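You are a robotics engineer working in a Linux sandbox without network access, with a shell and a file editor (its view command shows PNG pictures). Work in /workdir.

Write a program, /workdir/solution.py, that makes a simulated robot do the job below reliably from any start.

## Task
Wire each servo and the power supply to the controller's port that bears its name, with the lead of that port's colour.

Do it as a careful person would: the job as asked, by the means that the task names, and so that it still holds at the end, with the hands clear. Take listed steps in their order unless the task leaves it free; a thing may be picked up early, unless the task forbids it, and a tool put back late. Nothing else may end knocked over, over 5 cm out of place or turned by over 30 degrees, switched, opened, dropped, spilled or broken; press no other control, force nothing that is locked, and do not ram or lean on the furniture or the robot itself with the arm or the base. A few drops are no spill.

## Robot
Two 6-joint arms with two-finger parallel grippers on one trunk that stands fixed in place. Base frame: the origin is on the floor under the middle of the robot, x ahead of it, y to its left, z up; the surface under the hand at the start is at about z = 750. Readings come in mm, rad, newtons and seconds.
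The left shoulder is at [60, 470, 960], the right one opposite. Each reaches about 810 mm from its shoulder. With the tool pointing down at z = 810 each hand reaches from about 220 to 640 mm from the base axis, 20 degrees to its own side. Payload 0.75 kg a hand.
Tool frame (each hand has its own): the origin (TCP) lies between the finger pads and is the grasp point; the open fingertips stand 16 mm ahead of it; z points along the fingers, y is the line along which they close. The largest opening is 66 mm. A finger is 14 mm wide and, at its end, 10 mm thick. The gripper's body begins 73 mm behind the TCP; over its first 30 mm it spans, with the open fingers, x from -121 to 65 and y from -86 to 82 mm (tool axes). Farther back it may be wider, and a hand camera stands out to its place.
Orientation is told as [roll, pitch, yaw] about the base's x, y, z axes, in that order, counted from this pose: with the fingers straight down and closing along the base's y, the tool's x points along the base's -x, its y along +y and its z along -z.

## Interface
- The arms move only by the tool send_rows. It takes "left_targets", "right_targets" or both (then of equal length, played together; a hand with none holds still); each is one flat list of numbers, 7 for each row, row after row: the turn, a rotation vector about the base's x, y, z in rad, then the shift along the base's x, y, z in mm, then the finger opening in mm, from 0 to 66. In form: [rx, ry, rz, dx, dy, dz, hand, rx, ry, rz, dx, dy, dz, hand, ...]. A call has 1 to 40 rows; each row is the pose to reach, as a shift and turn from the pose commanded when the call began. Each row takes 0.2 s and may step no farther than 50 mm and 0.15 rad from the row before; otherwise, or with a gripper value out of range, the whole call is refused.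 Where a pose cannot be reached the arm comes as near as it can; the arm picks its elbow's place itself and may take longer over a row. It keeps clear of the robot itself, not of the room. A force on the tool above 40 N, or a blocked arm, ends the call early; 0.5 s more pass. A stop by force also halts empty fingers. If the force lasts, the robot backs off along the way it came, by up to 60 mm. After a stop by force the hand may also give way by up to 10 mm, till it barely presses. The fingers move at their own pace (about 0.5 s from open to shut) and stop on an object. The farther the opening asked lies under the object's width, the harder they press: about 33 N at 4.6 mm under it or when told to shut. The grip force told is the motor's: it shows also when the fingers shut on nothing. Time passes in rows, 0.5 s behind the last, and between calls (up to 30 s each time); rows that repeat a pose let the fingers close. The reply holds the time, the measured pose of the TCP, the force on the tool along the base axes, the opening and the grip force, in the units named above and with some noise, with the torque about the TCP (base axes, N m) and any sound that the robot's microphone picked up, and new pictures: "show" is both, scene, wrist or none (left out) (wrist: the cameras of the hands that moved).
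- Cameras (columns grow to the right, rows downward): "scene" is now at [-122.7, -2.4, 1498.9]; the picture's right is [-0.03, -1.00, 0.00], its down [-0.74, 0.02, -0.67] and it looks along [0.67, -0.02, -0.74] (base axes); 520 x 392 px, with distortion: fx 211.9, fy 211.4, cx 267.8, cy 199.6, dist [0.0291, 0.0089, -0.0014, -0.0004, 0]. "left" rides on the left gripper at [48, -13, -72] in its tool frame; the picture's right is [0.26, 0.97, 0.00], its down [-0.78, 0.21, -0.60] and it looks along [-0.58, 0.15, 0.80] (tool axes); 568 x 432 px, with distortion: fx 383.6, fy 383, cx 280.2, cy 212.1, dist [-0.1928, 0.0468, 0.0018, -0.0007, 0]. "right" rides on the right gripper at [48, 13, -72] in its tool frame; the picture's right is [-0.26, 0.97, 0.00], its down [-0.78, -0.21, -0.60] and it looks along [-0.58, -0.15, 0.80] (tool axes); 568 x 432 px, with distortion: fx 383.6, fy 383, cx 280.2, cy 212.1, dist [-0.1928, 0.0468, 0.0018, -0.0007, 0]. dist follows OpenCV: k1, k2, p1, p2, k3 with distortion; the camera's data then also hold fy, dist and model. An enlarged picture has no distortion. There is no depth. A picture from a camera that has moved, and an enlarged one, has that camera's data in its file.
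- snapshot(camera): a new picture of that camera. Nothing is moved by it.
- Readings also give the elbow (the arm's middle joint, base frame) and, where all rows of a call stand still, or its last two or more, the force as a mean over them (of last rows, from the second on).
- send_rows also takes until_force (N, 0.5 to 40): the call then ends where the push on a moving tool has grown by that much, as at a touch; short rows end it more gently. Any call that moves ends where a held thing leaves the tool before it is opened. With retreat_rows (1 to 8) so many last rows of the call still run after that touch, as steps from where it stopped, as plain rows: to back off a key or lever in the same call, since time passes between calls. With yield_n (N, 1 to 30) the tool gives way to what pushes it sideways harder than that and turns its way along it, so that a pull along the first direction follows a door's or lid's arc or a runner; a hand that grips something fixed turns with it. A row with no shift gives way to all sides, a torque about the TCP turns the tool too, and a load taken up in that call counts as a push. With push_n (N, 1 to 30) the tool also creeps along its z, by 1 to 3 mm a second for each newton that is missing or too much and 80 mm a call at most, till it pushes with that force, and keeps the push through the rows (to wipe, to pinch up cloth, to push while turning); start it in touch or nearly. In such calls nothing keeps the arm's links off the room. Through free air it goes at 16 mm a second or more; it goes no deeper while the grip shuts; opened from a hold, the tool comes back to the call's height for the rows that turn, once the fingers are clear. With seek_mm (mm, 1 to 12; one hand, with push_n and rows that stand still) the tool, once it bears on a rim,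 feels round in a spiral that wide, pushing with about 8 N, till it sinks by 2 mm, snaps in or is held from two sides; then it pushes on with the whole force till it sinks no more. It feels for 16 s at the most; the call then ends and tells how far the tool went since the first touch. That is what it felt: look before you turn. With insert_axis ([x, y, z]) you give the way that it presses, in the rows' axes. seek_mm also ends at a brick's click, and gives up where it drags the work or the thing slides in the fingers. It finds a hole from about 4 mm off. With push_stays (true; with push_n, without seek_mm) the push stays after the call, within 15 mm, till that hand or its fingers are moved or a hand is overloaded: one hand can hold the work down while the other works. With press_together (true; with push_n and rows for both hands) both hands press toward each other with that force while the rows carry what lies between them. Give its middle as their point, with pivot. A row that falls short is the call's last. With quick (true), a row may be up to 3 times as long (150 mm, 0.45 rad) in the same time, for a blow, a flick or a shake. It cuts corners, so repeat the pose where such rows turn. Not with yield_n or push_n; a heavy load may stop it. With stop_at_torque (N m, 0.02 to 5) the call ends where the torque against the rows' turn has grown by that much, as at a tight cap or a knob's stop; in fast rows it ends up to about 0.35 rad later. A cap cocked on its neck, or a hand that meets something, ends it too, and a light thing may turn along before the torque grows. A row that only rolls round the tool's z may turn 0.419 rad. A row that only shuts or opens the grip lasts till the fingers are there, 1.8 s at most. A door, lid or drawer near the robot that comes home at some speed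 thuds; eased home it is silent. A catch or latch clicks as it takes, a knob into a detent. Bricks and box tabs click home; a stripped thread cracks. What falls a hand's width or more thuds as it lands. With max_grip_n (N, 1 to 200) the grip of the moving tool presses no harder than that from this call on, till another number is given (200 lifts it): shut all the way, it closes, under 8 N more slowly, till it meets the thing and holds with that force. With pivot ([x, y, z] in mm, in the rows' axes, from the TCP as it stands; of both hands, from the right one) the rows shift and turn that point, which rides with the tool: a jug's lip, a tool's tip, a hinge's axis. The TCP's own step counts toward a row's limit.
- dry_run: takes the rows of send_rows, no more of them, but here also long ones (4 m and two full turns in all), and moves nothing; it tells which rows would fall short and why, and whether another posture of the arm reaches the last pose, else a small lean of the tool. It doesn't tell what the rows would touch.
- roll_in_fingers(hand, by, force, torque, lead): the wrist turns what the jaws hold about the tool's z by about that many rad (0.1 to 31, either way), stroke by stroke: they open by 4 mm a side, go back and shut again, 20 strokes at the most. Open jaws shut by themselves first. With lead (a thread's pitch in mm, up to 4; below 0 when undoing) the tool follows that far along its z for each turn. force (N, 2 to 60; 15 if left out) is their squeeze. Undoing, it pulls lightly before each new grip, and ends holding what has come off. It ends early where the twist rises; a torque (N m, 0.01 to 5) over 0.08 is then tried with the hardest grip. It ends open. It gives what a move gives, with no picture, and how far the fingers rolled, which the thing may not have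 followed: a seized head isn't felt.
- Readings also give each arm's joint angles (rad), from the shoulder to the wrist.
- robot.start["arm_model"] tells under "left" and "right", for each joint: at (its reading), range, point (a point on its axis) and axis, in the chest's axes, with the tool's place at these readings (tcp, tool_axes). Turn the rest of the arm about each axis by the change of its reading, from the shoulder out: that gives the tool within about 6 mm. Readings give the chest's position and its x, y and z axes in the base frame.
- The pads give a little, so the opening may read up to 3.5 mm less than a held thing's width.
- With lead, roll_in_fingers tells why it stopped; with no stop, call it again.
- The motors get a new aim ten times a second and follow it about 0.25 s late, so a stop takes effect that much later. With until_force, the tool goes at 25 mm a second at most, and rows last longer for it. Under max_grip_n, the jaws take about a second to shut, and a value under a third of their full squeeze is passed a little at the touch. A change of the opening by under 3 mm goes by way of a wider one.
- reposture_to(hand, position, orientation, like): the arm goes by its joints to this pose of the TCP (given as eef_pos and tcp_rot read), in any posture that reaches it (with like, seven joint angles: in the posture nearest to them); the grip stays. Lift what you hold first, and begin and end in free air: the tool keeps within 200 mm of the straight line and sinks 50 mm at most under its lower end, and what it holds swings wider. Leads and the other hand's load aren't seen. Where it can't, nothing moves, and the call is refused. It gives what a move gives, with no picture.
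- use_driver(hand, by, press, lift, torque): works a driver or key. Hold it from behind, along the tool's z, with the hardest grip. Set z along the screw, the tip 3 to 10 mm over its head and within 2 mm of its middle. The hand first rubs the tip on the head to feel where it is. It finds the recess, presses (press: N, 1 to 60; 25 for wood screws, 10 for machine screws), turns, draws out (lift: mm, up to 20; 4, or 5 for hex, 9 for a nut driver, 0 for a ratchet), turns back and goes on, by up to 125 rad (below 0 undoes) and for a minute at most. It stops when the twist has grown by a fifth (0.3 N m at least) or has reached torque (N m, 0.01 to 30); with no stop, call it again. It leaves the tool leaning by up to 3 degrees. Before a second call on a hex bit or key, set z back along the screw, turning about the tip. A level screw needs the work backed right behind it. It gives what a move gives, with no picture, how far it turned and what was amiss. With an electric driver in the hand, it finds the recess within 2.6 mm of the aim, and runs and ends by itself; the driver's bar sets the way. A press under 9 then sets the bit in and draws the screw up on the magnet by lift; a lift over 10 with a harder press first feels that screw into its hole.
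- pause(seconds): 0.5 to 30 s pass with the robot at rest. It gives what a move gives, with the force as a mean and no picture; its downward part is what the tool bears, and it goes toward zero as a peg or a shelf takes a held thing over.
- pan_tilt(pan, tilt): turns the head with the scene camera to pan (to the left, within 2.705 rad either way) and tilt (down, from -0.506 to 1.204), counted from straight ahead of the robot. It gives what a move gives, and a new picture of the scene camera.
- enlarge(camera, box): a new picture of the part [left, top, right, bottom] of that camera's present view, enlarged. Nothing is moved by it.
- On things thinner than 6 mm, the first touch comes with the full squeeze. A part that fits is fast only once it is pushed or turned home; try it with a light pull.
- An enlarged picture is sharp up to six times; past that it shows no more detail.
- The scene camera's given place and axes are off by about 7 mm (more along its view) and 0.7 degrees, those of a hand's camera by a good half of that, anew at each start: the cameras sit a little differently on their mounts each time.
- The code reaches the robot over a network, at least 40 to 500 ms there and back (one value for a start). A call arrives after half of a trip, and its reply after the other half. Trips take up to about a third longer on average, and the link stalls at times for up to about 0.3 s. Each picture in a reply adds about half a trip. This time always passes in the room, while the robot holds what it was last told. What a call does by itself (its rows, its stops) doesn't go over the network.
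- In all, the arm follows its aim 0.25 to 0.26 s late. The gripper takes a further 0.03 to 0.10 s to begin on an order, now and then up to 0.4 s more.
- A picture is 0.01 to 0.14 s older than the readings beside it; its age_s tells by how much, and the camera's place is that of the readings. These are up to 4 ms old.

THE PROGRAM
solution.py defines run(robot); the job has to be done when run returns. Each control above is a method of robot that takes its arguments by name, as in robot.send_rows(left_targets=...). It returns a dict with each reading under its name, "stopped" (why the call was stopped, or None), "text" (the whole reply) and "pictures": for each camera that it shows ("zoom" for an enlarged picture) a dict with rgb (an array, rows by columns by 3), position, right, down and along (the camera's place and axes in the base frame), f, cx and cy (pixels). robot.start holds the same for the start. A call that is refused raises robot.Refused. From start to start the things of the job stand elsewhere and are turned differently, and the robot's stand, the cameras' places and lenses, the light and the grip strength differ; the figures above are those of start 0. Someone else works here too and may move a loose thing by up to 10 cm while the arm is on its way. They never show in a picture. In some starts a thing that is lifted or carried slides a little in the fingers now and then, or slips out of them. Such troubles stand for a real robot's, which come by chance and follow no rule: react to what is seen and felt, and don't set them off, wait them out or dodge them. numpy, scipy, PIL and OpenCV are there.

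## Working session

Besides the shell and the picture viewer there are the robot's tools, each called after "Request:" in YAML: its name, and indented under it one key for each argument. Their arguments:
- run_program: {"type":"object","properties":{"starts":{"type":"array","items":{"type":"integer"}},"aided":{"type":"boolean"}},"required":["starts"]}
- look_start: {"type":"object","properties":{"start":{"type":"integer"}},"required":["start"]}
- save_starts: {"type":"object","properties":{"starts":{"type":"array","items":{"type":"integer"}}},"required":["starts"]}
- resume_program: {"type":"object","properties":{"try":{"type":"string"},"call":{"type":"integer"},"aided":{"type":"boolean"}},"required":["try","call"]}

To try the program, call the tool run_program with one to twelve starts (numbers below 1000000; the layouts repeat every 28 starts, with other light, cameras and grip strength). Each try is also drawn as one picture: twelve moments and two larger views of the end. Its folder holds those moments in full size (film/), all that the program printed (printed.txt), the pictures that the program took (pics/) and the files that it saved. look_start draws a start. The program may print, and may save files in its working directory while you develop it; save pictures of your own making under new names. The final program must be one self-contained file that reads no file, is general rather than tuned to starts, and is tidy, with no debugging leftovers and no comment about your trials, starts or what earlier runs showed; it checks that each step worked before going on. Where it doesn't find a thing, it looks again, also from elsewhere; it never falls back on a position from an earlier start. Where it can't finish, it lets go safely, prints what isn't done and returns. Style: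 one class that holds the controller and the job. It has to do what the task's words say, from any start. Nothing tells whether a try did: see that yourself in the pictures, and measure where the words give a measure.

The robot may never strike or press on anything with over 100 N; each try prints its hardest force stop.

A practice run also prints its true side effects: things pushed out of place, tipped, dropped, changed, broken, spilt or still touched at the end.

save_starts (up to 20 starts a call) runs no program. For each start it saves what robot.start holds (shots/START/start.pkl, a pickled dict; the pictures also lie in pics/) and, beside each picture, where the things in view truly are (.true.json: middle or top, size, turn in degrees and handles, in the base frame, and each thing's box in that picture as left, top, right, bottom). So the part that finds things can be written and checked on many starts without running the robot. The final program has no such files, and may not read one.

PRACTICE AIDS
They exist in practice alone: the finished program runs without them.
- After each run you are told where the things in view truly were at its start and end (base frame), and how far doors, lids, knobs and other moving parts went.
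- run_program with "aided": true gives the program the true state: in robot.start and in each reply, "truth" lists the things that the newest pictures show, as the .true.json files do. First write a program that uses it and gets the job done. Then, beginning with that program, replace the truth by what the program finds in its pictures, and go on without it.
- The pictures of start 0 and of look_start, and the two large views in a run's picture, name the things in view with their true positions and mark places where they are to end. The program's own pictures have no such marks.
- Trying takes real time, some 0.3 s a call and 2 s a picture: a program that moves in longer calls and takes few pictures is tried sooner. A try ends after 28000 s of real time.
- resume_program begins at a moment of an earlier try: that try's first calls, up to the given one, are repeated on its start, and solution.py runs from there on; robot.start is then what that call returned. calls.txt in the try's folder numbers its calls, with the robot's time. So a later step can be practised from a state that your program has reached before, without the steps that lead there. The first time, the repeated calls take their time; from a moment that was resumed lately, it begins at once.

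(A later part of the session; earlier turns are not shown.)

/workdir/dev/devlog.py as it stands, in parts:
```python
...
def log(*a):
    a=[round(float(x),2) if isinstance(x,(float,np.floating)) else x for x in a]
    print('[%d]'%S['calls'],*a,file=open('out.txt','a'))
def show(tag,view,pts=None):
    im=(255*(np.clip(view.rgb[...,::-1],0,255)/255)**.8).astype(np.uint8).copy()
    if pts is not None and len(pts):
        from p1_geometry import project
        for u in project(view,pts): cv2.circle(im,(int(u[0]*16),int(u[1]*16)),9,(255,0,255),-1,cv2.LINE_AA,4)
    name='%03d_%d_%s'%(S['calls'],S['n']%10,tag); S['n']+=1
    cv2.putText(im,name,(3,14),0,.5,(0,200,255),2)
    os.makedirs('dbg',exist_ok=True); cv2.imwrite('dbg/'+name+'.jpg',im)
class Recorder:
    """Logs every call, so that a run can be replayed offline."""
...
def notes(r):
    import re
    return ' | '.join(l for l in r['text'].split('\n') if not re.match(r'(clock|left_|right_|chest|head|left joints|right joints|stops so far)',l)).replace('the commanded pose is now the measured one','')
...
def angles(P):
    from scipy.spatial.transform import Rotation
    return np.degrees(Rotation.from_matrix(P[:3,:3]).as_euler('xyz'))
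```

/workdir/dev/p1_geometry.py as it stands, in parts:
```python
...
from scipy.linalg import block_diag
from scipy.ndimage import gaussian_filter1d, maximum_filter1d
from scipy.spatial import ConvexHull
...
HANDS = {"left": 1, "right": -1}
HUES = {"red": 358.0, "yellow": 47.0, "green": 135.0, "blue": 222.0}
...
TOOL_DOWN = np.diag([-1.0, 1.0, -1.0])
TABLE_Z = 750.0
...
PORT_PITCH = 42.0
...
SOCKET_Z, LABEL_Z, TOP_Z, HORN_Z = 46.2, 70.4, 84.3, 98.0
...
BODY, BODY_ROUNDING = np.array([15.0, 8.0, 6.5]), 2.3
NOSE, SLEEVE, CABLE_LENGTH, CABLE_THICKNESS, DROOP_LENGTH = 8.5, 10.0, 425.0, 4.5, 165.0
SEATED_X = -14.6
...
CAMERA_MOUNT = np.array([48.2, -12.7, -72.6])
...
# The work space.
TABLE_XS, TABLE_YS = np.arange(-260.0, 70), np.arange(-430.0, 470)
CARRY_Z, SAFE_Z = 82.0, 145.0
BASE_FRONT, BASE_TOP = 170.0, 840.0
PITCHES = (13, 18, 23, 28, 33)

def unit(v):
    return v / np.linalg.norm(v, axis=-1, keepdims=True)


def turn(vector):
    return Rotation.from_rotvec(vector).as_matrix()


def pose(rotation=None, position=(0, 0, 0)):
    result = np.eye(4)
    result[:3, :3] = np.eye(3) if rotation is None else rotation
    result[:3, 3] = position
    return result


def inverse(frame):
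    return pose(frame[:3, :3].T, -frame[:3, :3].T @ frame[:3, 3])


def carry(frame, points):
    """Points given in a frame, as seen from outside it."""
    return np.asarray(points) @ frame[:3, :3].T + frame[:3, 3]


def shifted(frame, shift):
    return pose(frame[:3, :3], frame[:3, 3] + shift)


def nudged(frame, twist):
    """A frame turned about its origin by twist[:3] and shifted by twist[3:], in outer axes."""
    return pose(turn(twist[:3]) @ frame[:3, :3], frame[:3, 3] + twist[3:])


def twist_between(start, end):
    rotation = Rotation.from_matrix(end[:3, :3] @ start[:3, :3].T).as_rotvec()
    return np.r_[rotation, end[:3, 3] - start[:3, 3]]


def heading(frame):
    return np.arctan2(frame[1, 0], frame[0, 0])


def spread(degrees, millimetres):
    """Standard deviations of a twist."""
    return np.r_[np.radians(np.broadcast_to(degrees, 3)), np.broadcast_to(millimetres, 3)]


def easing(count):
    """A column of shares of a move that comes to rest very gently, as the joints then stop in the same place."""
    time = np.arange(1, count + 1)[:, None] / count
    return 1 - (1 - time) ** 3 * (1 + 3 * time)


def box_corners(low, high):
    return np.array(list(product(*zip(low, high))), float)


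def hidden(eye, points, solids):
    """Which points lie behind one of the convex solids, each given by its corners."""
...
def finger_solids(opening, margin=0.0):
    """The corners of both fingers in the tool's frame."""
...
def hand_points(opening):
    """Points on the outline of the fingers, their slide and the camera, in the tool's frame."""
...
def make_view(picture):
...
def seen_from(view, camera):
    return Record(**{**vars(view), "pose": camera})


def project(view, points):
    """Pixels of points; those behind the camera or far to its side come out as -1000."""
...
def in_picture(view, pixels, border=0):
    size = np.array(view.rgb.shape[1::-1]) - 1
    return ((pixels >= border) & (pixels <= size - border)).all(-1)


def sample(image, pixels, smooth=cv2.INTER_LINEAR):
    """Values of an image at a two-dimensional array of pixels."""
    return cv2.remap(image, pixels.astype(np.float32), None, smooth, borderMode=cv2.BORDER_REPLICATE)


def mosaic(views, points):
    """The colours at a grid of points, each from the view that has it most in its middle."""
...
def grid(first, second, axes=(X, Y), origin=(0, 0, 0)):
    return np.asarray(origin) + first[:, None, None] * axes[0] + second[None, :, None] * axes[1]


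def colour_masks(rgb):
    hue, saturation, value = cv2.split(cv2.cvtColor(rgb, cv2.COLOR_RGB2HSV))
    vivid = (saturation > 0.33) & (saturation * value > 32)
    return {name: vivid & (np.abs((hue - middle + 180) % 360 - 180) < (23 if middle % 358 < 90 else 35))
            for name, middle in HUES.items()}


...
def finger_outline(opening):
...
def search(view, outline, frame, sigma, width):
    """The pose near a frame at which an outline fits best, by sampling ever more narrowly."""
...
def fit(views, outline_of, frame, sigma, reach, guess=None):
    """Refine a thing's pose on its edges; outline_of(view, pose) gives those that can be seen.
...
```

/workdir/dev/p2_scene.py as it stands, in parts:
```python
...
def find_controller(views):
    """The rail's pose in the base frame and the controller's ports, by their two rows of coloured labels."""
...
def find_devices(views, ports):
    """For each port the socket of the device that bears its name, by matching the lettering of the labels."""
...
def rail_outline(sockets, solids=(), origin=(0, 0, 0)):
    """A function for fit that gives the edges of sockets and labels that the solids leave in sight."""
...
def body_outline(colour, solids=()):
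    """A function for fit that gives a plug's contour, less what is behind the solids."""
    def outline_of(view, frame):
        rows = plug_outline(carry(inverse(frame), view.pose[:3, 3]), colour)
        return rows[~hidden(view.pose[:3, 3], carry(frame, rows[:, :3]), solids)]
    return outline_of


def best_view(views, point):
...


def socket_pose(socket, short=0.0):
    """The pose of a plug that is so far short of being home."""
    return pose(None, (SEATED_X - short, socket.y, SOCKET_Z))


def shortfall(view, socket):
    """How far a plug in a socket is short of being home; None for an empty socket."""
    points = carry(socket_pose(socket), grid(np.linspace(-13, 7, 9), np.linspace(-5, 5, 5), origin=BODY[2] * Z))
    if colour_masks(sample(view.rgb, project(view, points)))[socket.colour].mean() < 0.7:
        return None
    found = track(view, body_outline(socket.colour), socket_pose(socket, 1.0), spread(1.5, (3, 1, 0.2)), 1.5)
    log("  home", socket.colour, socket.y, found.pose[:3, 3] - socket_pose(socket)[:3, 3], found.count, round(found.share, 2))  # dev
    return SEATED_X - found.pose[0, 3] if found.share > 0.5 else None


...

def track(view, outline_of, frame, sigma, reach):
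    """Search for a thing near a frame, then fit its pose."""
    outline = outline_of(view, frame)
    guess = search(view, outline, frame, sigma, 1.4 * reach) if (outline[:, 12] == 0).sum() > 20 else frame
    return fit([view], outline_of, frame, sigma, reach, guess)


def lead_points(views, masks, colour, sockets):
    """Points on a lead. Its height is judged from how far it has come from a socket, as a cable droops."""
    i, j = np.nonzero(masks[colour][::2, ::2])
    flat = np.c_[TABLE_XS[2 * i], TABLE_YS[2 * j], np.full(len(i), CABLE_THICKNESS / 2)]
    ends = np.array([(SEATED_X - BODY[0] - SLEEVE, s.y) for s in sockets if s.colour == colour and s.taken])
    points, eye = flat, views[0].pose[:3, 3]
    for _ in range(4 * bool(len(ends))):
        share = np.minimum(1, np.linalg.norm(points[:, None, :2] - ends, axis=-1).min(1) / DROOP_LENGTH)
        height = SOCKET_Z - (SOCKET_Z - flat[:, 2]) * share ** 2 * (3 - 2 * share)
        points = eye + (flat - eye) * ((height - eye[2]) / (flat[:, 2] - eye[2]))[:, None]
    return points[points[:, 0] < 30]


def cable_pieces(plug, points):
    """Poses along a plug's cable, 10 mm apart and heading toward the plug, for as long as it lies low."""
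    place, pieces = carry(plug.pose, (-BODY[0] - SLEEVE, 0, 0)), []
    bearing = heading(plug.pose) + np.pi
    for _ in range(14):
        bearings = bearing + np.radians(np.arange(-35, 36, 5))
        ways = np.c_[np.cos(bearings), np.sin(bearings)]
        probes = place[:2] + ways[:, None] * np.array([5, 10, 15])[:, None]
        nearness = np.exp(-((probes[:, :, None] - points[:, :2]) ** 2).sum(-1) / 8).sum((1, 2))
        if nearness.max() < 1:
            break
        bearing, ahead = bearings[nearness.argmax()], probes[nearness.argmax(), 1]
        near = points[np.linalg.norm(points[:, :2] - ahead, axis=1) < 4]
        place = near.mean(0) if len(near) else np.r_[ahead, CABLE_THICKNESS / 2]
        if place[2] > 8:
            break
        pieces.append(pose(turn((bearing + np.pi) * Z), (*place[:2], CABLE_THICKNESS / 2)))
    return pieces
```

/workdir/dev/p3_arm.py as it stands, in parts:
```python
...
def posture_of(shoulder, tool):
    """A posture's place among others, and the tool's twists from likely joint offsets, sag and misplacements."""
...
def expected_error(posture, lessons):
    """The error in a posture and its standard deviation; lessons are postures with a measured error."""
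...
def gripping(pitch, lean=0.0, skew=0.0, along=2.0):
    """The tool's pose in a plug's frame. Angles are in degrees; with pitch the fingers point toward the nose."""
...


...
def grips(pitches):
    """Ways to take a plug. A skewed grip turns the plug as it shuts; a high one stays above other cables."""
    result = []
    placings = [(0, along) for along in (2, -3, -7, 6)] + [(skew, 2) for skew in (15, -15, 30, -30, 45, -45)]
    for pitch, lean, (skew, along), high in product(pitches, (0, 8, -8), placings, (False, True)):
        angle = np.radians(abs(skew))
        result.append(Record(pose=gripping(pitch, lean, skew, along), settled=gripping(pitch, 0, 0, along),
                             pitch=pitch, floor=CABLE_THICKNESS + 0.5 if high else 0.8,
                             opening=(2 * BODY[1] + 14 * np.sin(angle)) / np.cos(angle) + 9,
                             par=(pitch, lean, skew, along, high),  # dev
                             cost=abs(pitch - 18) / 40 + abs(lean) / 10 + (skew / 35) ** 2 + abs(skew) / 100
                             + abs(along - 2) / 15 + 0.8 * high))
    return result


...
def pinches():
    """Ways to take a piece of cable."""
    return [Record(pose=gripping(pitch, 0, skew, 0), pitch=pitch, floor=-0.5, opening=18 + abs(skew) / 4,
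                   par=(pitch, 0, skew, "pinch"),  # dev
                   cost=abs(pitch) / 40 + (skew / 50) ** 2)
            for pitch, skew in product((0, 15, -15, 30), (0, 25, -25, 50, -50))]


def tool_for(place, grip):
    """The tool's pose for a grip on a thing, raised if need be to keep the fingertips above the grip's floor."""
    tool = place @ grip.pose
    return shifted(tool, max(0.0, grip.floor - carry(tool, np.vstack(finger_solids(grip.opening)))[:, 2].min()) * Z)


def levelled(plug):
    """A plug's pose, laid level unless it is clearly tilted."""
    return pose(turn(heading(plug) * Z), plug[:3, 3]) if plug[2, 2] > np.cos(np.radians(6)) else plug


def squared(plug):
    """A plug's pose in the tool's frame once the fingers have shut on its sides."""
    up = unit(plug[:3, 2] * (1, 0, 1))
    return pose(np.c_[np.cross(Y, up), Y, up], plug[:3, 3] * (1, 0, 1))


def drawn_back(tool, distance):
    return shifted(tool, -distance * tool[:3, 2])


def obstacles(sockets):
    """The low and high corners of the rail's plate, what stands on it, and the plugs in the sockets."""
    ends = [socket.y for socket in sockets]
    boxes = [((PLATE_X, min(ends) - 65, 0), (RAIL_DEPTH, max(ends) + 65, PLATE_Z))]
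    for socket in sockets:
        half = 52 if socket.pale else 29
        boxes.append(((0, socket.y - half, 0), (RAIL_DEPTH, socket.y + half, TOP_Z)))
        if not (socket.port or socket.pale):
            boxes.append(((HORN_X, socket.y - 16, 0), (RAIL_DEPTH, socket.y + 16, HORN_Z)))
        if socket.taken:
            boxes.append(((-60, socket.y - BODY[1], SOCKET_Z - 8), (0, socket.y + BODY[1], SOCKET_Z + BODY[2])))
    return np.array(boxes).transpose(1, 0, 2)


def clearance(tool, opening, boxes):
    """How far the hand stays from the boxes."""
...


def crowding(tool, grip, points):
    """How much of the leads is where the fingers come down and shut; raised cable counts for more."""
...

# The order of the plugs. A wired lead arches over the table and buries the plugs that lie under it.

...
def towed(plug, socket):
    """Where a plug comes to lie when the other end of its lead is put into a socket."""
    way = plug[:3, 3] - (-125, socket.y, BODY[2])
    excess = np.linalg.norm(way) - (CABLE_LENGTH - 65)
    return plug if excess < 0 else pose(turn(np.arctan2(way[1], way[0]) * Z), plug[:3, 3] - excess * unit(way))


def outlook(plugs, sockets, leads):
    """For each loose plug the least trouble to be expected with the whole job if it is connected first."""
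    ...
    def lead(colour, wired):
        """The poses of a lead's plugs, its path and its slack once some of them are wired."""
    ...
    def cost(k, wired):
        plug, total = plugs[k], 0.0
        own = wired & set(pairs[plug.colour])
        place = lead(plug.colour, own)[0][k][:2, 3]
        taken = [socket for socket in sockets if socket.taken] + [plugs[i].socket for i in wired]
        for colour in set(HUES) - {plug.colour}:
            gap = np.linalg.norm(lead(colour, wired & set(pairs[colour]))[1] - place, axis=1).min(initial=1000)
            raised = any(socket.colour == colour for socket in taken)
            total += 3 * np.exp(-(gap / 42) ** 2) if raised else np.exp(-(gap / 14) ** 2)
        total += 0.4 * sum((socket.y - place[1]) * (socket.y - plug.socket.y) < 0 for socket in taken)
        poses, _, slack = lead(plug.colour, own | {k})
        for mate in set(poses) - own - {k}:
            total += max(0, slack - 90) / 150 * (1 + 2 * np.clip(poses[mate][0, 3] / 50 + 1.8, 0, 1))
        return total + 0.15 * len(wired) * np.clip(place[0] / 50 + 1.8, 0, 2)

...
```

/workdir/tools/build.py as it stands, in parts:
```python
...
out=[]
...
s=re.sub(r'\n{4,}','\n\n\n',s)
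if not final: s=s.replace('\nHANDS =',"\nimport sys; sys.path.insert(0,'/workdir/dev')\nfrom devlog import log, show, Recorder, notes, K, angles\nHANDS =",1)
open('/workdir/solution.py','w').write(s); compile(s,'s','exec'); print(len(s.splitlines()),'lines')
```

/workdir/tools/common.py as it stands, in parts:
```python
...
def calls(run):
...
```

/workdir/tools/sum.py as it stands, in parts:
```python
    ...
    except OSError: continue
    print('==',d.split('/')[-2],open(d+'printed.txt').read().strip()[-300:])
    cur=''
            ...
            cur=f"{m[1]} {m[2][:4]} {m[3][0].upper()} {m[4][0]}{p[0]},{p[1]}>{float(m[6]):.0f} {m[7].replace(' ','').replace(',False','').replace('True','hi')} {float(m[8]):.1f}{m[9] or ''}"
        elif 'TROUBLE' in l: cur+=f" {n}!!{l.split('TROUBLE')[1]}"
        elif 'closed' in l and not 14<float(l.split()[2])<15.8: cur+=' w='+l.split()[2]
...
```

```bash
cd /workdir && cp -r dev dev_v1 && python3 - <<'EOF'
s=open('dev/p1_geometry.py').read()
s=s.replace("from scipy.ndimage import gaussian_filter1d, maximum_filter1d","from scipy.ndimage import gaussian_filter1d, maximum_filter1d")
s=s.replace("TABLE_XS, TABLE_YS = np.arange(-260.0, 70), np.arange(-430.0, 470)","TABLE_XS, TABLE_YS = np.arange(-320.0, 70), np.arange(-500.0, 540)")
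s=s.replace("CARRY_Z, SAFE_Z = 82.0, 145.0","CARRY_Z, SAFE_Z, HOVER = 78.0, 145.0, 58.0")
s=s.replace("PITCHES = (13, 18, 23, 28, 33)","PLUG_PITCHES, MOVE_PITCHES, MOST_LEAN = (13, 18, 23, 28, 33), (-12, 0, 12, 24, 34), np.radians(48)\nTOUCH_FORCE, MOST_STEPS = 8.0, 36")
s=s.replace('''def spread(degrees''','''def roll_of(frame):
    return np.arctan2(frame[2, 1], frame[2, 2])


def rolled(frame, angle):
    return frame @ pose(turn(angle * X))


def spread(degrees''')
open('dev/p1_geometry.py','w').write(s)

s=open('dev/p2_scene.py').read()
s=s[:s.index("def shortfall(view")]+'''def track(view, outline_of, frame, sigma, reach):
    """Search for a thing near a frame, then fit its pose."""
    outline = outline_of(view, frame)
    guess = search(view, outline, frame, sigma, 1.4 * reach) if (outline[:, 12] == 0).sum() > 20 else frame
    return fit([view], outline_of, frame, sigma, reach, guess)


def track_plug(view, colour, frame, sigma, rolls, solids=()):
    """Fit a plug near a frame, rolling it by each of these degrees until it fits well."""
    best = None
    for roll in np.radians(rolls):
        found = track(view, body_outline(colour, solids), rolled(frame, roll), sigma, 1.5)
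        found.share *= found.count > 20
        if best is None or found.share > best.share + 0.05:
            best = found
        if best.share > 0.9:
            break
    return best


def shortfall(view, socket):
    """How far a plug in a socket is short of being home; None for an empty socket."""
    points = carry(socket_pose(socket), grid(np.linspace(-13, 7, 9), np.linspace(-4, 4, 5), origin=BODY[2] * Z))
    if colour_masks(sample(view.rgb, project(view, points)))[socket.colour].mean() < 0.7:
        return None
    found = track_plug(view, socket.colour, socket_pose(socket, 1.0), spread(1.5, (3, 1, 0.2)),
                       (0, 90, 30, -30, 60, -60) if socket.round else (0,))
    log("  home", socket.colour, socket.y, found.pose[:3, 3] - socket_pose(socket)[:3, 3], found.count, round(found.share, 2))  # dev
    return SEATED_X - found.pose[0, 3] if found.share > 0.5 else None


def find_plugs(views, colour, xs, ys):
    """What may be plugs of a colour within a part of the table, the likeliest first; xs and ys step by 1 mm."""
    mask = np.float32(colour_masks(mosaic(views, grid(xs, ys, origin=BODY[2] * Z)))[colour])
    density, plugs = cv2.GaussianBlur(mask, None, 5) * (cv2.blur(mask, (45, 45)) < 0.7), []
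    while density.max() > 0.5 and len(plugs) < 12:
        i, j = np.unravel_index(density.argmax(), density.shape)
        middle = np.array([xs[i], ys[j], BODY[2]])
        plugs.append(orient_plug(best_view(views, middle), colour, middle))
        cv2.circle(density, (int(j), int(i)), 26, 0, -1)
    return sorted(plugs, key=lambda plug: -plug.score)


def orient_plug(view, colour, middle):
    """Turn a plug about a place till its body, its dark sleeve and its pale nose match the picture."""
    offsets = np.array([pose(None, offset) for offset in product((-8, -4, 0, 4, 8), (-3, 0, 3), [0])])
    frames = np.concatenate([pose(turn(yaw * Z), middle) @ offsets for yaw in np.radians(np.arange(0, 360, 7.5))])

    def colours(*ranges):
        points = np.einsum("fij,pj->fpi", frames[:, :3, :3], np.array(list(product(*ranges)))) + frames[:, None, :3, 3]
        return sample(view.rgb, project(view, points))

    def coloured(*ranges, covered=0.0):
        return sum(mask.mean(1) * (1 if name == colour else covered) for name, mask in colour_masks(colours(*ranges)).items())

    body = coloured(np.linspace(-13, 13, 7), (-5.5, 0, 5.5), (-4, 5), covered=0.6)
    beside = coloured(np.linspace(-12, 12, 7), (-15, 15), [0])
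    sleeve, nose = (colours(side * np.linspace(19, 23, 5), (-1, 0, 1), [1]).max(-1).mean(1) for side in (-1, 1))
    cable = coloured(np.linspace(-36, -28, 4), (-2, 0, 2), [-1]) - coloured(np.linspace(20, 30, 4), (-2, 0, 2), [0])
    score = 2 * body - beside + 0.5 * cable + np.minimum(0.7, (nose - sleeve) / np.median(view.rgb[::4, ::4].max(-1)))
    return Record(colour=colour, pose=frames[score.argmax()], score=score.max(), view=view)


def find_leads(views):
    """For each colour the points of the table that its lead hides from the head."""
    points = grid(TABLE_XS[::2], TABLE_YS[::2], origin=CABLE_THICKNESS / 2 * Z)
    return {colour: points[mask] for colour, mask in colour_masks(mosaic(views, points)).items()}


def raise_lead(eye, flat, colour, sockets, second=None):
    """Points on a lead. Their height comes from a second view, or else from how a cable droops from a socket."""
    heights = np.arange(CABLE_THICKNESS / 2, 62, 2.5)
    rays = eye + (flat - eye)[:, None] * ((heights - eye[2]) / (heights[0] - eye[2]))[:, None]
    ends = np.array([(SEATED_X - BODY[0] - SLEEVE, s.y) for s in sockets if s.colour == colour and s.taken]).reshape(-1, 2)
    share = np.linalg.norm(rays[:, :, None, :2] - ends, axis=-1).min(-1, initial=DROOP_LENGTH) / DROOP_LENGTH
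    cost = np.abs(heights - SOCKET_Z * (1 - share ** 2 * (3 - 2 * share))) / 40
    if second and len(flat):
        pixels, mask = project(second, rays), colour_masks(second.rgb)[colour]
        off = sample(cv2.distanceTransform(np.uint8(~mask), cv2.DIST_L2, 3), pixels)
        unseen = ~in_picture(second, pixels) | hidden(second.pose[:3, 3], rays.reshape(-1, 3), second.fingers).reshape(off.shape)
        near = np.exp(-((flat[:, None] - flat) ** 2).sum(-1) / 10 ** 2)
        cost += near @ np.where(unseen, 0.6, np.minimum(off / 12, 1.2)) / near.sum(1, keepdims=True)
    points = rays[np.arange(len(rays)), cost.argmin(1)]
    return points[points[:, 0] < 30]


def cable_pieces(plug, points, count):
    """Poses along the cable that leaves a plug's pose, about 10 mm apart and heading toward the plug."""
    place, bearing, pieces = carry(plug, (-BODY[0] - SLEEVE, 0, 0)), heading(plug) + np.pi, []
    for _ in range(count):
        turns = np.radians(np.arange(-45, 46, 5))
        ways = np.c_[np.cos(bearing + turns), np.sin(bearing + turns)]
        probes = place[:2] + ways[:, None] * np.array([6, 10, 14, 20, 26])[:, None]
        nearness = np.exp(-((probes[:, :, None] - points[:, :2]) ** 2).sum(-1) / 10).sum(-1) @ (1, 1, 1, 0.4, 0.3)
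        best = (nearness * np.cos(turns)).argmax()
        if nearness[best] < 0.3:
            break
        bearing, place = bearing + turns[best], np.r_[probes[best, 1], place[2]]
        near = points[np.linalg.norm(points[:, :2] - place[:2], axis=1) < 4]
        if len(near):
            place = near.mean(0)
            pieces.append(pose(turn((bearing + np.pi) * Z), place))
    return pieces
'''
open('dev/p2_scene.py','w').write(s)

s=open('dev/p3_arm.py').read()
s=s.replace("placings = [(0, along) for along in (2, -3, -7, 6)] + [(skew, 2) for skew","placings = [(0, along) for along in (1, -3, -7, 6)] + [(skew, 0) for skew")
s=s.replace("+ abs(along - 2) / 15 + 0.8 * high))","+ abs(along - 1) / 15 + 0.8 * high))")
s=s.replace("pitch=pitch, floor=CABLE_THICKNESS + 0.5 if high else 0.8,","floor=CABLE_THICKNESS + 0.5 if high else 0.8,")
s=s.replace("return [Record(pose=gripping(pitch, 0, skew, 0), pitch=pitch, floor=-0.5, opening=18 + abs(skew) / 4,","return [Record(pose=shifted(gripping(pitch, 0, skew, 0), -3 * Z), floor=-1.0, opening=18 + abs(skew) / 4,")
old=s[s.index("def tool_for(place"):s.index("def drawn_back(")]
new='''def tool_for(place, grip):
    """The tool's pose for a grip on a thing, raised if need be to keep the hand above the grip's floor."""
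    tool = place @ grip.pose
    return shifted(tool, max(0.0, grip.floor - carry(tool, hand_points(round(grip.opening)))[:, 2].min()) * Z)


def on_its_side(plug):
    return abs(plug[2, 1]) > abs(plug[2, 2])


def upright(plug, tilt=1.0):
    """A plug's pose, rolled so that z is its most upward axis, with a share of its tilt if that is marked."""
    level = pose(turn(heading(plug) * Z), plug[:3, 3])
    twist = twist_between(level, rolled(plug, -np.pi / 2 * round(roll_of(plug) / (np.pi / 2))))
    return nudged(level, tilt * twist) if np.linalg.norm(twist[:3]) > np.radians(7) else level


def squared(plug):
    """A plug's pose in the tool's frame once the fingers have shut on two of its sides."""
    nose = unit(plug[:3, 0] * (1, 0, 1))
    flat = pose(np.c_[nose, Y, np.cross(nose, Y)], plug[:3, 3] * (1, 0, 1))
    return rolled(flat, np.pi / 2 * round(roll_in_fingers(plug) / (np.pi / 2)))


def roll_in_fingers(plug):
    """The roll of a plug, given in the tool's frame, while the fingers shut along a level line."""
    return np.arctan2(-plug[1, 2], plug[1, 1])


def fitting_roll(plug, socket):
    """The roll nearest to that of a held plug with which it goes into a socket."""
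    return roll_in_fingers(plug) if socket.round else np.pi * round(roll_in_fingers(plug) / np.pi)


'''
s=s.replace(old,new)
s=s.replace('''# The order of the plugs.''','''def exposure(spots, points):
    """How badly a plug would lie at each spot: near cables, near the rail or near the table's edges."""
    near = np.exp(-((spots[:, None, :2] - points[:, :2]) ** 2).sum(-1) / 26 ** 2) @ (points[:, 2] + 6) / 300
    return (near + np.maximum(0, spots[:, 0] + 75) / 12 + np.maximum(0, -130 - spots[:, 0]) / 35
            + np.maximum(0, np.abs(spots[:, 1]) - 290) / 15)


def pulls(plug, piece, points):
    """Ways along the table to draw a plug by a piece of its cable, and the cost of each."""
    bearings = heading(piece) + np.radians(np.arange(90, 271, 15))
    ways = np.concatenate([np.c_[np.cos(bearings), np.sin(bearings), 0 * bearings] * length for length in (35, 55, 80, 110)])
    tail, lengths = (plug[:3, 3] - piece[:3, 3]) * (1, 1, 0), np.linalg.norm(ways, axis=1)
    spots = piece[:3, 3] + ways + unit(tail - ways) * np.linalg.norm(tail)
    raised = points[points[:, 2] > piece[2, 3] + 7, :2] - piece[:2, 3]
    nearest = np.clip(ways[:, :2] @ raised.T / lengths[:, None] ** 2, 0, 1)[..., None] * ways[:, None, :2]
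    in_the_way = (np.linalg.norm(nearest - raised, axis=-1) < 20).sum(1) / 6
    return ways, exposure(spots, points) + in_the_way + lengths / 150 + np.maximum(0, 30 - np.linalg.norm(spots - plug[:3, 3], axis=1)) / 8


# The order of the plugs.''')
s=s.replace("excess = np.linalg.norm(way) - (CABLE_LENGTH - 65)","excess = np.linalg.norm(way) - (CABLE_LENGTH - 50)")
s=s.replace("            total += 3 * np.exp(-(gap / 42) ** 2) if raised else np.exp(-(gap / 14) ** 2)","            total += 3 * np.exp(-(gap / (42 + 10 * cramped)) ** 2) if raised else np.exp(-(gap / 14) ** 2)")
s=s.replace("        taken = [socket for socket in sockets if socket.taken] + [plugs[i].socket for i in wired]\n","        taken = [socket for socket in sockets if socket.taken] + [plugs[i].socket for i in wired]\n        cramped = np.clip(place[0] / 20 + 3, 0, 3)\n")
s=s.replace("        return total + 0.15 * len(wired) * np.clip(place[0] / 50 + 1.8, 0, 2)","        return total + 0.2 * len(wired) * cramped")
open('dev/p3_arm.py','w').write(s)
EOF
cat > dev/p4_job.py <<'EOF'
from p3_arm import *  # dev
from devlog import log, show, show_cloud, Recorder, notes, K, angles  # dev


class Trouble(Exception):
    """A step did not work."""


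class Wiring:
    """Controls the robot and does the job."""

    def __init__(self, robot):
        self.robot, self.reply = robot, robot.start
        self.scene, self.rail, self.head = make_view(robot.start["pictures"]["scene"]), np.eye(4), np.eye(4)
        self.sockets, self.loose, self.tried, self.shadows, self.leads, self.arms = [], [], [], {}, {}, {}
        for hand, side in HANDS.items():
            camera = inverse(self.reading(hand)) @ make_view(robot.start["pictures"][hand]).pose
            shoulder = np.add(robot.start["arm_model"][hand]["point"][1], robot.start["chest position"])
            self.arms[hand] = Record(shoulder=shoulder, mount=pose(camera[:3, :3], CAMERA_MOUNT * (1, side, 1)),
                                     lessons=[], opening=66.0, held=None)

    # Where the hands are.

    def reading(self, hand):
        rotation = Rotation.from_euler("xyz", self.reply[hand + "_tcp_rot"]).as_matrix() @ TOOL_DOWN
        return inverse(self.rail) @ pose(rotation, self.reply[hand + "_eef_pos"])

    def width(self, hand):
        return self.reply[hand + "_grip_width"]

    def force(self, hand):
        return self.reply[hand + "_wrist_force"] @ self.rail[:3, :3]

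    def shoulder(self, hand):
        return carry(inverse(self.rail), self.arms[hand].shoulder)

    def error(self, hand, reading):
        return expected_error(posture_of(self.shoulder(hand), reading), self.arms[hand].lessons)

    def tool(self, hand):
        """The tool's true pose, as far as it is known."""
        return nudged(self.reading(hand), self.error(hand, self.reading(hand))[0])

    def way_to(self, hand, target):
        """The twist of the readings that brings the tool to a true pose."""
        reading = target
        for _ in range(2):
            reading = nudged(target, -self.error(hand, reading)[0])
        return twist_between(self.reading(hand), reading)

    def strain(self, hand, *tools):
        lessons = self.arms[hand].lessons
        error = lessons[0].error if lessons else np.zeros(6)
        return max(strain(self.shoulder(hand), nudged(tool, -error)) for tool in tools)

    # Moving.

    def rows(self, hand, twists):
        rows = np.array(twists) @ np.kron(np.eye(2), self.rail[:3, :3].T)
        return {hand + "_targets": np.c_[rows, np.full(len(rows), self.arms[hand].opening)].ravel().tolist()}

    def can_pass(self, hand, tools):
        """Whether the robot's own check lets a hand pass through these poses."""
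        text = self.robot.dry_run(**self.rows(hand, [self.way_to(hand, tool) for tool in tools]))["text"]
        if "fall short" in text: log("   dry:", text[:200])  # dev
        return "fall short: row" not in text

    def send(self, hand, twists, **options):
        arm = self.arms[hand]
        self.reply = self.robot.send_rows(**self.rows(hand, twists), **options)
        if notes(self.reply): log("   NOTE:", notes(self.reply)[:220], self.reply[hand + "_wrist_force"])  # dev
        if arm.held and self.width(hand) < 9:
            arm.held = None
            raise Trouble("a plug slipped out of the fingers")

    def shift(self, hand, twist):
        distance = np.linalg.norm(twist[3:])
        count = int(max(np.linalg.norm(twist[:3]) / 0.082, distance / 27, 2 * distance ** (1 / 3))) + 1
        self.send(hand, easing(count) * twist)

    def go(self, hand, target, within=8.0):
        """Go straight to a pose, then make up for what the soft joints fall short, without pressing on anything."""
        self.shift(hand, self.way_to(hand, target))
        made_up = np.zeros(6)
        for attempt in range(6):
            miss, force = self.way_to(hand, target), self.force(hand)
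            if force[2] > TOUCH_FORCE and -6 < miss[5] < 0:
                miss[5] = max(0, force[2] - TOUCH_FORCE - 3) / 2
            made_up += miss
            if (np.abs(miss / spread(within + 1, within)).max() < 1 or np.abs(made_up / spread(12, 8 + 4 * within)).max() > 1
                    or force @ miss[3:] < -2 * TOUCH_FORCE * np.linalg.norm(miss[3:])):
                break
            self.shift(hand, miss)
        miss = self.way_to(hand, target)
        log("   go", hand, target[:3, 3], "n", attempt, "miss", miss * K, "F", self.reply[hand + "_wrist_force"])  # dev
        if np.abs(miss / spread(within + 4, within + 5)).max() > 1:
            raise Trouble("the hand did not get where it was sent")

    def run_up(self, hand, target, way, within):
        """Reach a pose by the same run-up again and again, so that the joints' friction is the same each time."""
        back = np.r_[0, 0, 0, -way]
        for gain in (1, 1, 0.7, 0.5, 0.5, 0.5, 0.5, 0.5):
            miss = gain * self.way_to(hand, target)
            self.send(hand, np.r_[easing(4) * (miss + back), miss + (1 - easing(10)) * back])
            miss = self.way_to(hand, target)
            miss[3:] -= 0.5 * (miss[3:] @ unit(way)) * unit(way)
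            if (np.abs(miss / spread(within + 0.5, within)).max() < 1 or np.abs(miss / spread(12, 20)).max() > 1
                    or self.force(hand) @ unit(way) < -2 * TOUCH_FORCE):
                break
        log("   run_up", hand, target[:3, 3], "gain", gain, "miss", self.way_to(hand, target) * K, "F", self.reply[hand + "_wrist_force"])  # dev
        if np.abs(miss / spread(within + 3, within + 3)).max() > 1:
            raise Trouble("the hand did not get where it was sent")

    def grip(self, hand, opening):
        self.arms[hand].opening = opening
        self.send(hand, np.zeros((3, 6)))

    def rise(self, hand):
        if self.tool(hand)[2, 3] < SAFE_Z - 15:
            self.shift(hand, np.r_[0, 0, 0, -10, 0, SAFE_Z - self.tool(hand)[2, 3]])

    def park(self, hand):
        """Take a hand out of the head's sight."""
        self.rise(hand)
        rest = inverse(self.rail) @ pose(TOOL_DOWN, (300, 460 * HANDS[hand], TABLE_Z + 260))
        self.shift(hand, twist_between(self.reading(hand), rest))

    # Looking with the head.

    def zoom(self, low, high):
        """An enlarged view from the head of a box in the rail's frame."""
        to_rail = inverse(self.rail) @ self.head
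        pixels = project(seen_from(self.scene, to_rail @ self.scene.pose), box_corners(low, high))
        size = np.array(self.scene.rgb.shape[1::-1])
        half = size * min(0.5, (np.ptp(pixels, axis=0) / size).max() / 2)
        middle = np.clip((pixels.min(0) + pixels.max(0)) / 2, half, size - half)
        box = np.r_[middle - half, middle + half].round().astype(int).tolist()
        view = make_view(self.robot.enlarge(camera="scene", box=box)["pictures"]["zoom"])
        return seen_from(view, to_rail @ view.pose)

    def find_rail(self):
        """Find the rail, the ports, and the device that bears each port's name."""
        for side in (0, 1, -1):
            self.reply = self.robot.pan_tilt(pan=0.35 * side, tilt=0.92)
            self.scene, self.rail = make_view(self.reply["pictures"]["scene"]), np.eye(4)
            rail, ports = find_controller([self.zoom((350, 200 * side - 300, TABLE_Z), (650, 200 * side + 300, TABLE_Z + TOP_Z))])
            if rail is None:
                continue
            self.rail = rail
            views = [self.zoom((-20, y - 150, 0), (40, y + 150, TOP_Z)) for y in (0, -260, 260)]
            found = fit(views[:1], rail_outline(ports), np.eye(4), spread((0.7, 0.7, 3), 8), 3.5)
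            devices = find_devices([seen_from(view, inverse(found.pose) @ view.pose) for view in views], ports)
            log("rail", rail[:3, 3], found.pose[:3, 3], found.count, found.share, [(d.colour, round(float(d.y), 1), d.pale) for d in devices])  # dev
            if found.share > 0.6 and devices:
                seen = rail @ fit(views, rail_outline(ports + devices), found.pose, spread(0.5, 3), 1.5).pose
                self.rail = pose(turn(heading(seen) * Z), (*seen[:2, 3], TABLE_Z))
                self.head, self.sockets = self.rail @ inverse(seen), ports + devices
                return
        raise Trouble("the controller and the named devices were not found")

    def survey(self):
        """See which sockets are taken, where the loose plugs are and how the leads lie."""
        views = [self.zoom((-250, y - 170, 0), (15, y + 170, 55)) for y in (-250, 20, 290)]
        for socket in self.sockets:
            socket.short = shortfall(best_view(views, socket_pose(socket)[:3, 3]), socket)
            socket.taken = socket.short is not None
        self.list_loose(views)
        if len(self.loose) < sum(not socket.taken for socket in self.sockets):
            views += [self.zoom((-330, y - 190, 0), (70, y + 190, 0)) for y in (-400, 0, 440)]
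            self.list_loose(views)
        self.eye, self.shadows = views[0].pose[:3, 3], find_leads(views)
        self.raise_leads()
        self.list_hidden()
        show("survey", Record(rgb=mosaic(views, grid(TABLE_XS[:40:-1], TABLE_YS[-60:80:-1], origin=3 * Z))))  # dev

    def list_loose(self, views):
        self.loose = []
        for colour in HUES:
            plugs = []
            for plug in find_plugs(views, colour, TABLE_XS, TABLE_YS):
                if len(plugs) < len(self.sockets_of(colour, taken=False)) and self.is_loose(plug, plugs):
                    found = track_plug(plug.view, colour, plug.pose, spread((3, 3, 6), (3, 3, 1)), (0, 90))
                    plug.pose, plug.seen = found.pose if found.share > 0.6 else plug.pose, True
                    plugs.append(plug)
                    log("  plug", colour, plug.pose[:3, 3], angles(plug.pose), round(plug.score, 2), round(found.share, 2))  # dev
            self.loose += plugs

    def is_loose(self, plug, mates):
        """Whether a patch of colour is a loose plug, and not a port's label, a plug in a socket or its own mate."""
        eye, place = plug.view.pose[:3, 3], plug.pose[:3, 3]
        x, y, _ = eye + (place - eye) * (SOCKET_Z - eye[2]) / (place[2] - eye[2])
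        seated = [np.hypot(x - SEATED_X, y - socket.y) for socket in self.sockets_of(plug.colour, taken=True)]
        others = seated + [np.linalg.norm(mate.pose[:3, 3] - place) for mate in mates]
        return (plug.score > 2.0 and all(22 < distance < CABLE_LENGTH + 90 for distance in others)
                and not (place[0] > 25 and abs(y) < 2.2 * PORT_PITCH))

    def list_hidden(self):
        """Take a plug that is not seen to be where its cable goes out of sight."""
        for colour in HUES:
            ends = [plug.pose for plug in self.loose if plug.colour == colour]
            ends += [socket_pose(socket) for socket in self.sockets_of(colour, taken=True)]
            if len(ends) == 1 and (pieces := cable_pieces(ends[0], self.leads[colour], int(CABLE_LENGTH / 10))):
                place = pieces[-1] @ pose(turn(np.pi * Z), (-BODY[0] - SLEEVE, 0, 0))
                self.loose.append(Record(colour=colour, pose=place, seen=False))
                log("  plug hidden", colour, place[:3, 3], angles(place), len(pieces))  # dev

    def raise_leads(self, second=None):
        self.leads = {colour: raise_lead(self.eye, flat, colour, self.sockets, second) for colour, flat in self.shadows.items()}

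    def sockets_of(self, colour, taken):
        return sorted((socket for socket in self.sockets if socket.colour == colour and socket.taken == taken),
                      key=lambda socket: socket.y)

    # Looking with the hands.

    def look(self, hand):
        self.reply = self.robot.pause(seconds=0.5)
        view = make_view(self.robot.snapshot(camera=hand)["pictures"][hand])
        view.tool, view.opening = self.tool(hand), self.width(hand)
        view.pose = view.tool @ self.arms[hand].mount
        view.fingers = [carry(view.tool, solid) for solid in finger_solids(view.opening + 1, 0.8)]
        return view

    def learn(self, hand, view, sockets, solids=()):
        """Measure the hand's true pose against the labels and sockets in a view."""
        reading, tcp = self.reading(hand), view.tool[:3, 3]
        sigma = np.maximum(1.3 * self.error(hand, reading)[1], spread(0.5, 1.5))
        outline_of = rail_outline(sockets, [*view.fingers, *solids], tcp)
        found = track(view, outline_of, pose(None, tcp), sigma, 2.5)
        true = inverse(found.pose @ pose(None, -tcp)) @ view.tool
        good = found.count > 15 and found.share > 0.6 and np.abs(twist_between(view.tool, true) / sigma).max() < 4
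        log("  learn", hand, found.count, round(found.share, 2), twist_between(view.tool, true) * K, "sd", sigma * K, good)  # dev
        show("learn", view, carry(found.pose, outline_of(view, found.pose)[:, :3]))  # dev
        if good:
            noise = 4 * np.linalg.inv(found.information + np.diag(spread(20, 50) ** -2.0)) + np.diag(spread(0.1, 0.25) ** 2)
            self.arms[hand].lessons.append(Record(**vars(posture_of(self.shoulder(hand), reading)),
                                                  error=twist_between(reading, true), noise=noise))
        return good

    def calibrate(self, hand):
        """Find where the hand's camera sits from the fingers' outline, and the arm's error from the rail."""
        arm, side = self.arms[hand], HANDS[hand]
        stands = [pose(TOOL_DOWN, (-105, side * y, SAFE_Z - 20)) for y in np.arange(100, 440, 20)]
        for stand in [stand for stand in stands if self.strain(hand, stand) < 0.3][::3]:
            self.go(hand, stand)
            views = []
            for opening in (36, 66):
                self.grip(hand, opening)
                views.append(seen_from(self.look(hand), arm.mount))
            guess = search(views[0], finger_outline(views[0].opening), np.eye(4), spread(0.3, 4), 2.0)
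            found = fit(views, lambda view, _: finger_outline(view.opening), np.eye(4), spread(0.3, 4), 1.5, guess)
            log("fingers", hand, (inverse(found.pose) @ arm.mount)[:3, 3], found.count, found.share)  # dev
            show("fingers", views[0], carry(found.pose, finger_outline(views[0].opening)[:, :3]))  # dev
            if found.share > 0.6:
                arm.mount = inverse(found.pose) @ arm.mount
                if self.sight(hand, side * 40, 0):
                    for y, yaw in ((130, -60), (240, 0), (200, 60)):
                        self.sight(hand, side * y, side * yaw)
                    return
        raise Trouble(f"the {hand} hand's camera could not be calibrated")

    def sight(self, hand, y, yaw):
        """Look at the rail from about this place and yaw, to learn the arm's error there."""
        stands = [(pose(turn(np.radians(yaw) * Z), (-70 - abs(yaw) / 3, y + offset, SAFE_Z - 28)) @ gripping(pitch), offset, pitch)
                  for offset, pitch in product(range(-160, 161, 20), (24, 17, 10))]
        stand = min(stands, key=lambda s: 5 * max(0.5, self.strain(hand, s[0])) + abs(s[1]) / 100 - s[2] / 15)[0]
        self.go(hand, stand)
        return self.learn(hand, self.look(hand), self.sockets)

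    def see_plug(self, view, plug):
        """Correct a plug's pose from a hand's view; false if no such plug is near its place."""
        xs, ys = (np.arange(middle - 45, middle + 45) for middle in plug.pose[:2, 3])
        best = Record(share=0.62)
        for guess in [plug.pose] + [other.pose for other in find_plugs([view], plug.colour, xs, ys)[:1]]:
            found = track_plug(view, plug.colour, guess, spread(7, (4, 4, 4)), (0, 90, 30, -30, 60, -60), view.fingers)
            log("  see", plug.colour, found.pose[:3, 3], angles(found.pose), found.count, round(found.share, 2))  # dev
            show("see", view, carry(found.pose, body_outline(plug.colour, view.fingers)(view, found.pose)[:, :3]))  # dev
            if found.share > best.share:
                best, plug.pose, plug.seen = found, found.pose, True
            if best.share > 0.8:
                break
        return best.share > 0.62

    def see_held(self, hand):
        """Measure how the plug sits in the fingers."""
        held, view = self.arms[hand].held, self.look(hand)
        for sigma, rolls, share in ((spread(2.5, 1.5), (0,), 0.8), (spread(8, 4), (0, 90, 30, -30, 60, -60), 0.7)):
            found = track_plug(view, held.colour, view.tool @ held.pose, sigma, rolls, view.fingers)
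            rel = inverse(view.tool) @ found.pose  # dev
            log("  held", rel[:3, 3], angles(TOOL_DOWN @ rel[:3, :3]), found.count, round(found.share, 2), "at", found.pose[:3, 3], "w", view.opening)  # dev
            show("held", view, carry(found.pose, body_outline(held.colour, view.fingers)(view, found.pose)[:, :3]))  # dev
            if found.share > share:
                held.pose = inverse(view.tool) @ found.pose
                break
        return view

    # Handling a plug.

    def hover(self, step):
        """Bring the hand to where it can come straight down for a step."""
        hand, hover = step.hand, drawn_back(tool_for(step.place, step.grip), HOVER)
        if np.abs(twist_between(self.tool(hand), hover) / spread(12, 14)).max() > 1:
            self.rise(hand)
            self.arms[hand].opening = step.grip.opening
            self.go(hand, drawn_back(hover, (SAFE_Z - hover[2, 3]) / 2) + pose(0 * np.eye(3), (SAFE_Z - hover[2, 3]) / 2 * Z) * (1, 1, 1, 1) - np.diag([0, 0, 0, 1]), 20)
        self.arms[hand].opening = step.grip.opening
        self.go(hand, hover, 4)

    def pick(self, step):
        """Come down on a plug, looking at it on the way, and shut the fingers on it."""
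        hand, plug, tool = step.hand, step.plug, tool_for(step.place, step.grip)
        self.run_up(hand, drawn_back(tool, 15), 22 * tool[:3, 2], 1.5)
        before = plug.pose
        if self.see_plug(self.look(hand), plug):
            correction = twist_between(upright(before, 0), upright(plug.pose, 0))
            if np.abs(correction / spread(15, 8)).max() > 1:
                raise Trouble(f"the {plug.colour} plug has moved")
            tool = tool_for(nudged(step.place, correction), step.grip)
        self.go(hand, tool, 1.0)
        seat = inverse(self.tool(hand)) @ plug.pose
        self.grip(hand, 0)
        log("  closed", self.width(hand), "before", seat[:3, 3], angles(TOOL_DOWN @ seat[:3, :3]))  # dev
        if not 9.5 < self.width(hand) < 17.5:
            raise Trouble(f"the fingers did not shut squarely on the {plug.colour} plug")
        self.arms[hand].held = Record(colour=plug.colour, pose=squared(seat), socket=plug.socket)

    def lift(self, hand):
        """Lift the held plug backward, out from under any cable and away from the rail."""
        self.go(hand, drawn_back(self.tool(hand), 30))
        self.see_held(hand)

    def carry_over(self, hand, tool):
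        """Turn the held plug where it is, then take it above all cables to over a pose of the tool."""
        held = self.arms[hand].held.pose
        start, end = (self.tool(hand) @ held)[:3, 3], tool @ held
        start = (min(start[0], -75), start[1], CARRY_Z)
        for place in (pose((self.tool(hand) @ held)[:3, :3], start), pose(end[:3, :3], (2 * np.array(start) + end[:3, 3]) / 3), end):
            target = shifted(place, (CARRY_Z - place[2, 3]) * Z) @ inverse(held)
            if place is end or self.strain(hand, target) < 1:
                self.go(hand, target, 6 if place is end else 15)

    def holding_at(self, hand, socket, short):
        """The tool's pose that puts the held plug so far short of being home."""
        held = self.arms[hand].held.pose
        home = rolled(socket_pose(socket), fitting_roll(held, socket)) @ inverse(held)
        others = [Record(**{**vars(other), "taken": other.taken and other is not socket}) for other in self.sockets]
        if abs(home[2, 1]) > 0.35 or clearance(home, 16, obstacles(others)) < 0.5 or self.strain(hand, home) > 1.25:
            raise Trouble(f"the {socket.colour} plug sits badly in the fingers")
        return shifted(home, -short * X)

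    def check_aim(self, hand, socket):
        """Measure both the plug in the fingers and the hand before the socket; false if the socket is not seen."""
        view = self.see_held(hand)
        plug = carry(view.tool @ self.arms[hand].held.pose, box_corners(-BODY - 1, BODY + (NOSE + 1, 1, 1)))
        return self.learn(hand, view, [other for other in self.sockets if abs(other.y - socket.y) < 3.5 * PORT_PITCH], [plug])

    def insert(self, hand, socket):
        self.carry_over(hand, self.holding_at(hand, socket, 52))
        sighted = self.check_aim(hand, socket)
        for seek in (4, 4, 6):
            self.go(hand, self.holding_at(hand, socket, 34), 3)
            for short, within in ((22, 2.5), (15, 1.5)):
                self.run_up(hand, self.holding_at(hand, socket, short), 20 * X, within)
                sighted |= self.check_aim(hand, socket)
            if sighted:
                self.run_up(hand, shifted(self.holding_at(hand, socket, 11), (0, 0.4 * HANDS[hand], 0.2)), 22 * X, 0.7)
                if self.push_home(hand, 2, seek_mm=seek):
                    return
                self.shift(hand, np.r_[0, 0, 0, -26, 0, 0])
                self.see_held(hand)
        raise Trouble(f"the {socket.colour} plug did not go in")

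    def push_home(self, hand, rows, **options):
        """Push the held plug in; it is home if it snapped or has gone all the way, and stays under a light pull."""
        held = self.arms[hand].held
        self.send(hand, np.zeros((rows, 6)), push_n=15 if options else 10, insert_axis=self.rail[:3, 0].tolist(), **options)
        snapped = "snap" in self.reply["text"]
        log("  pushed", (self.tool(hand) @ held.pose)[:3, 3], self.force(hand))  # dev
        if not snapped:
            self.send(hand, np.zeros((5, 6)), yield_n=2)
            log("  relaxed", (self.tool(hand) @ held.pose)[:3, 3], self.force(hand))  # dev
        self.shift(hand, np.r_[0, 0, 0, -3, 0, 0])
        self.see_held(hand)
        short = SEATED_X - (self.tool(hand) @ held.pose)[0, 3]
        log("  pulled; short", short, self.reply[hand + "_wrist_force"])  # dev
        return short < (3.0 if snapped else 1.5)

    def let_go(self, hand):
        """Open the fingers and draw them back, wider if they rub on what they held."""
        self.arms[hand].held = None
        start = self.tool(hand)
        for opening in (30, 38):
            self.grip(hand, max(opening, self.arms[hand].opening))
            self.shift(hand, self.way_to(hand, drawn_back(start, 22)))
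            if np.linalg.norm(self.force(hand)) < 2 * TOUCH_FORCE:
                break
            self.shift(hand, self.way_to(hand, drawn_back(start, 4)))
        self.shift(hand, self.way_to(hand, drawn_back(start, 50)))

    def lay_down(self, hand):
        """Lay the held plug flat on an open part of the table; one that is on its side is turned over."""
        held = self.arms[hand].held
        rest = self.resting_place(hand, self.tool(hand) @ held.pose)
        if not rest:
            raise Trouble(f"there is no place to lay the {held.colour} plug")
        tool = tool_for(rest.place, rest.grip)
        log("  lay down at", rest.place[:3, 3], angles(rest.place), "tool", tool[:3, 3], rest.cost)  # dev
        self.carry_over(hand, tool)
        self.go(hand, shifted(tool, 15 * Z), 4)
        self.go(hand, tool, 2.5)
        self.let_go(hand)

    # The steps of the job.

    def connect(self, step):
        self.pick(step)
        self.lift(step.hand)
        self.insert(step.hand, step.plug.socket)
        self.let_go(step.hand)

    def reseat(self, step):
        """Push home again a plug that has been drawn partly out."""
        self.pick(step)
        self.push_home(step.hand, 10)
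        self.let_go(step.hand)

    def move_plug(self, step):
        self.pick(step)
        self.lift(step.hand)
        self.lay_down(step.hand)

    def drag_cable(self, step):
        """Draw a plug that cannot be gripped into the open by its cable."""
        hand, tool = step.hand, tool_for(step.place, step.grip)
        self.run_up(hand, drawn_back(tool, 14), 22 * tool[:3, 2], 1.5)
        self.go(hand, tool, 1.5)
        self.grip(hand, 0)
        log("  pinched", self.width(hand))  # dev
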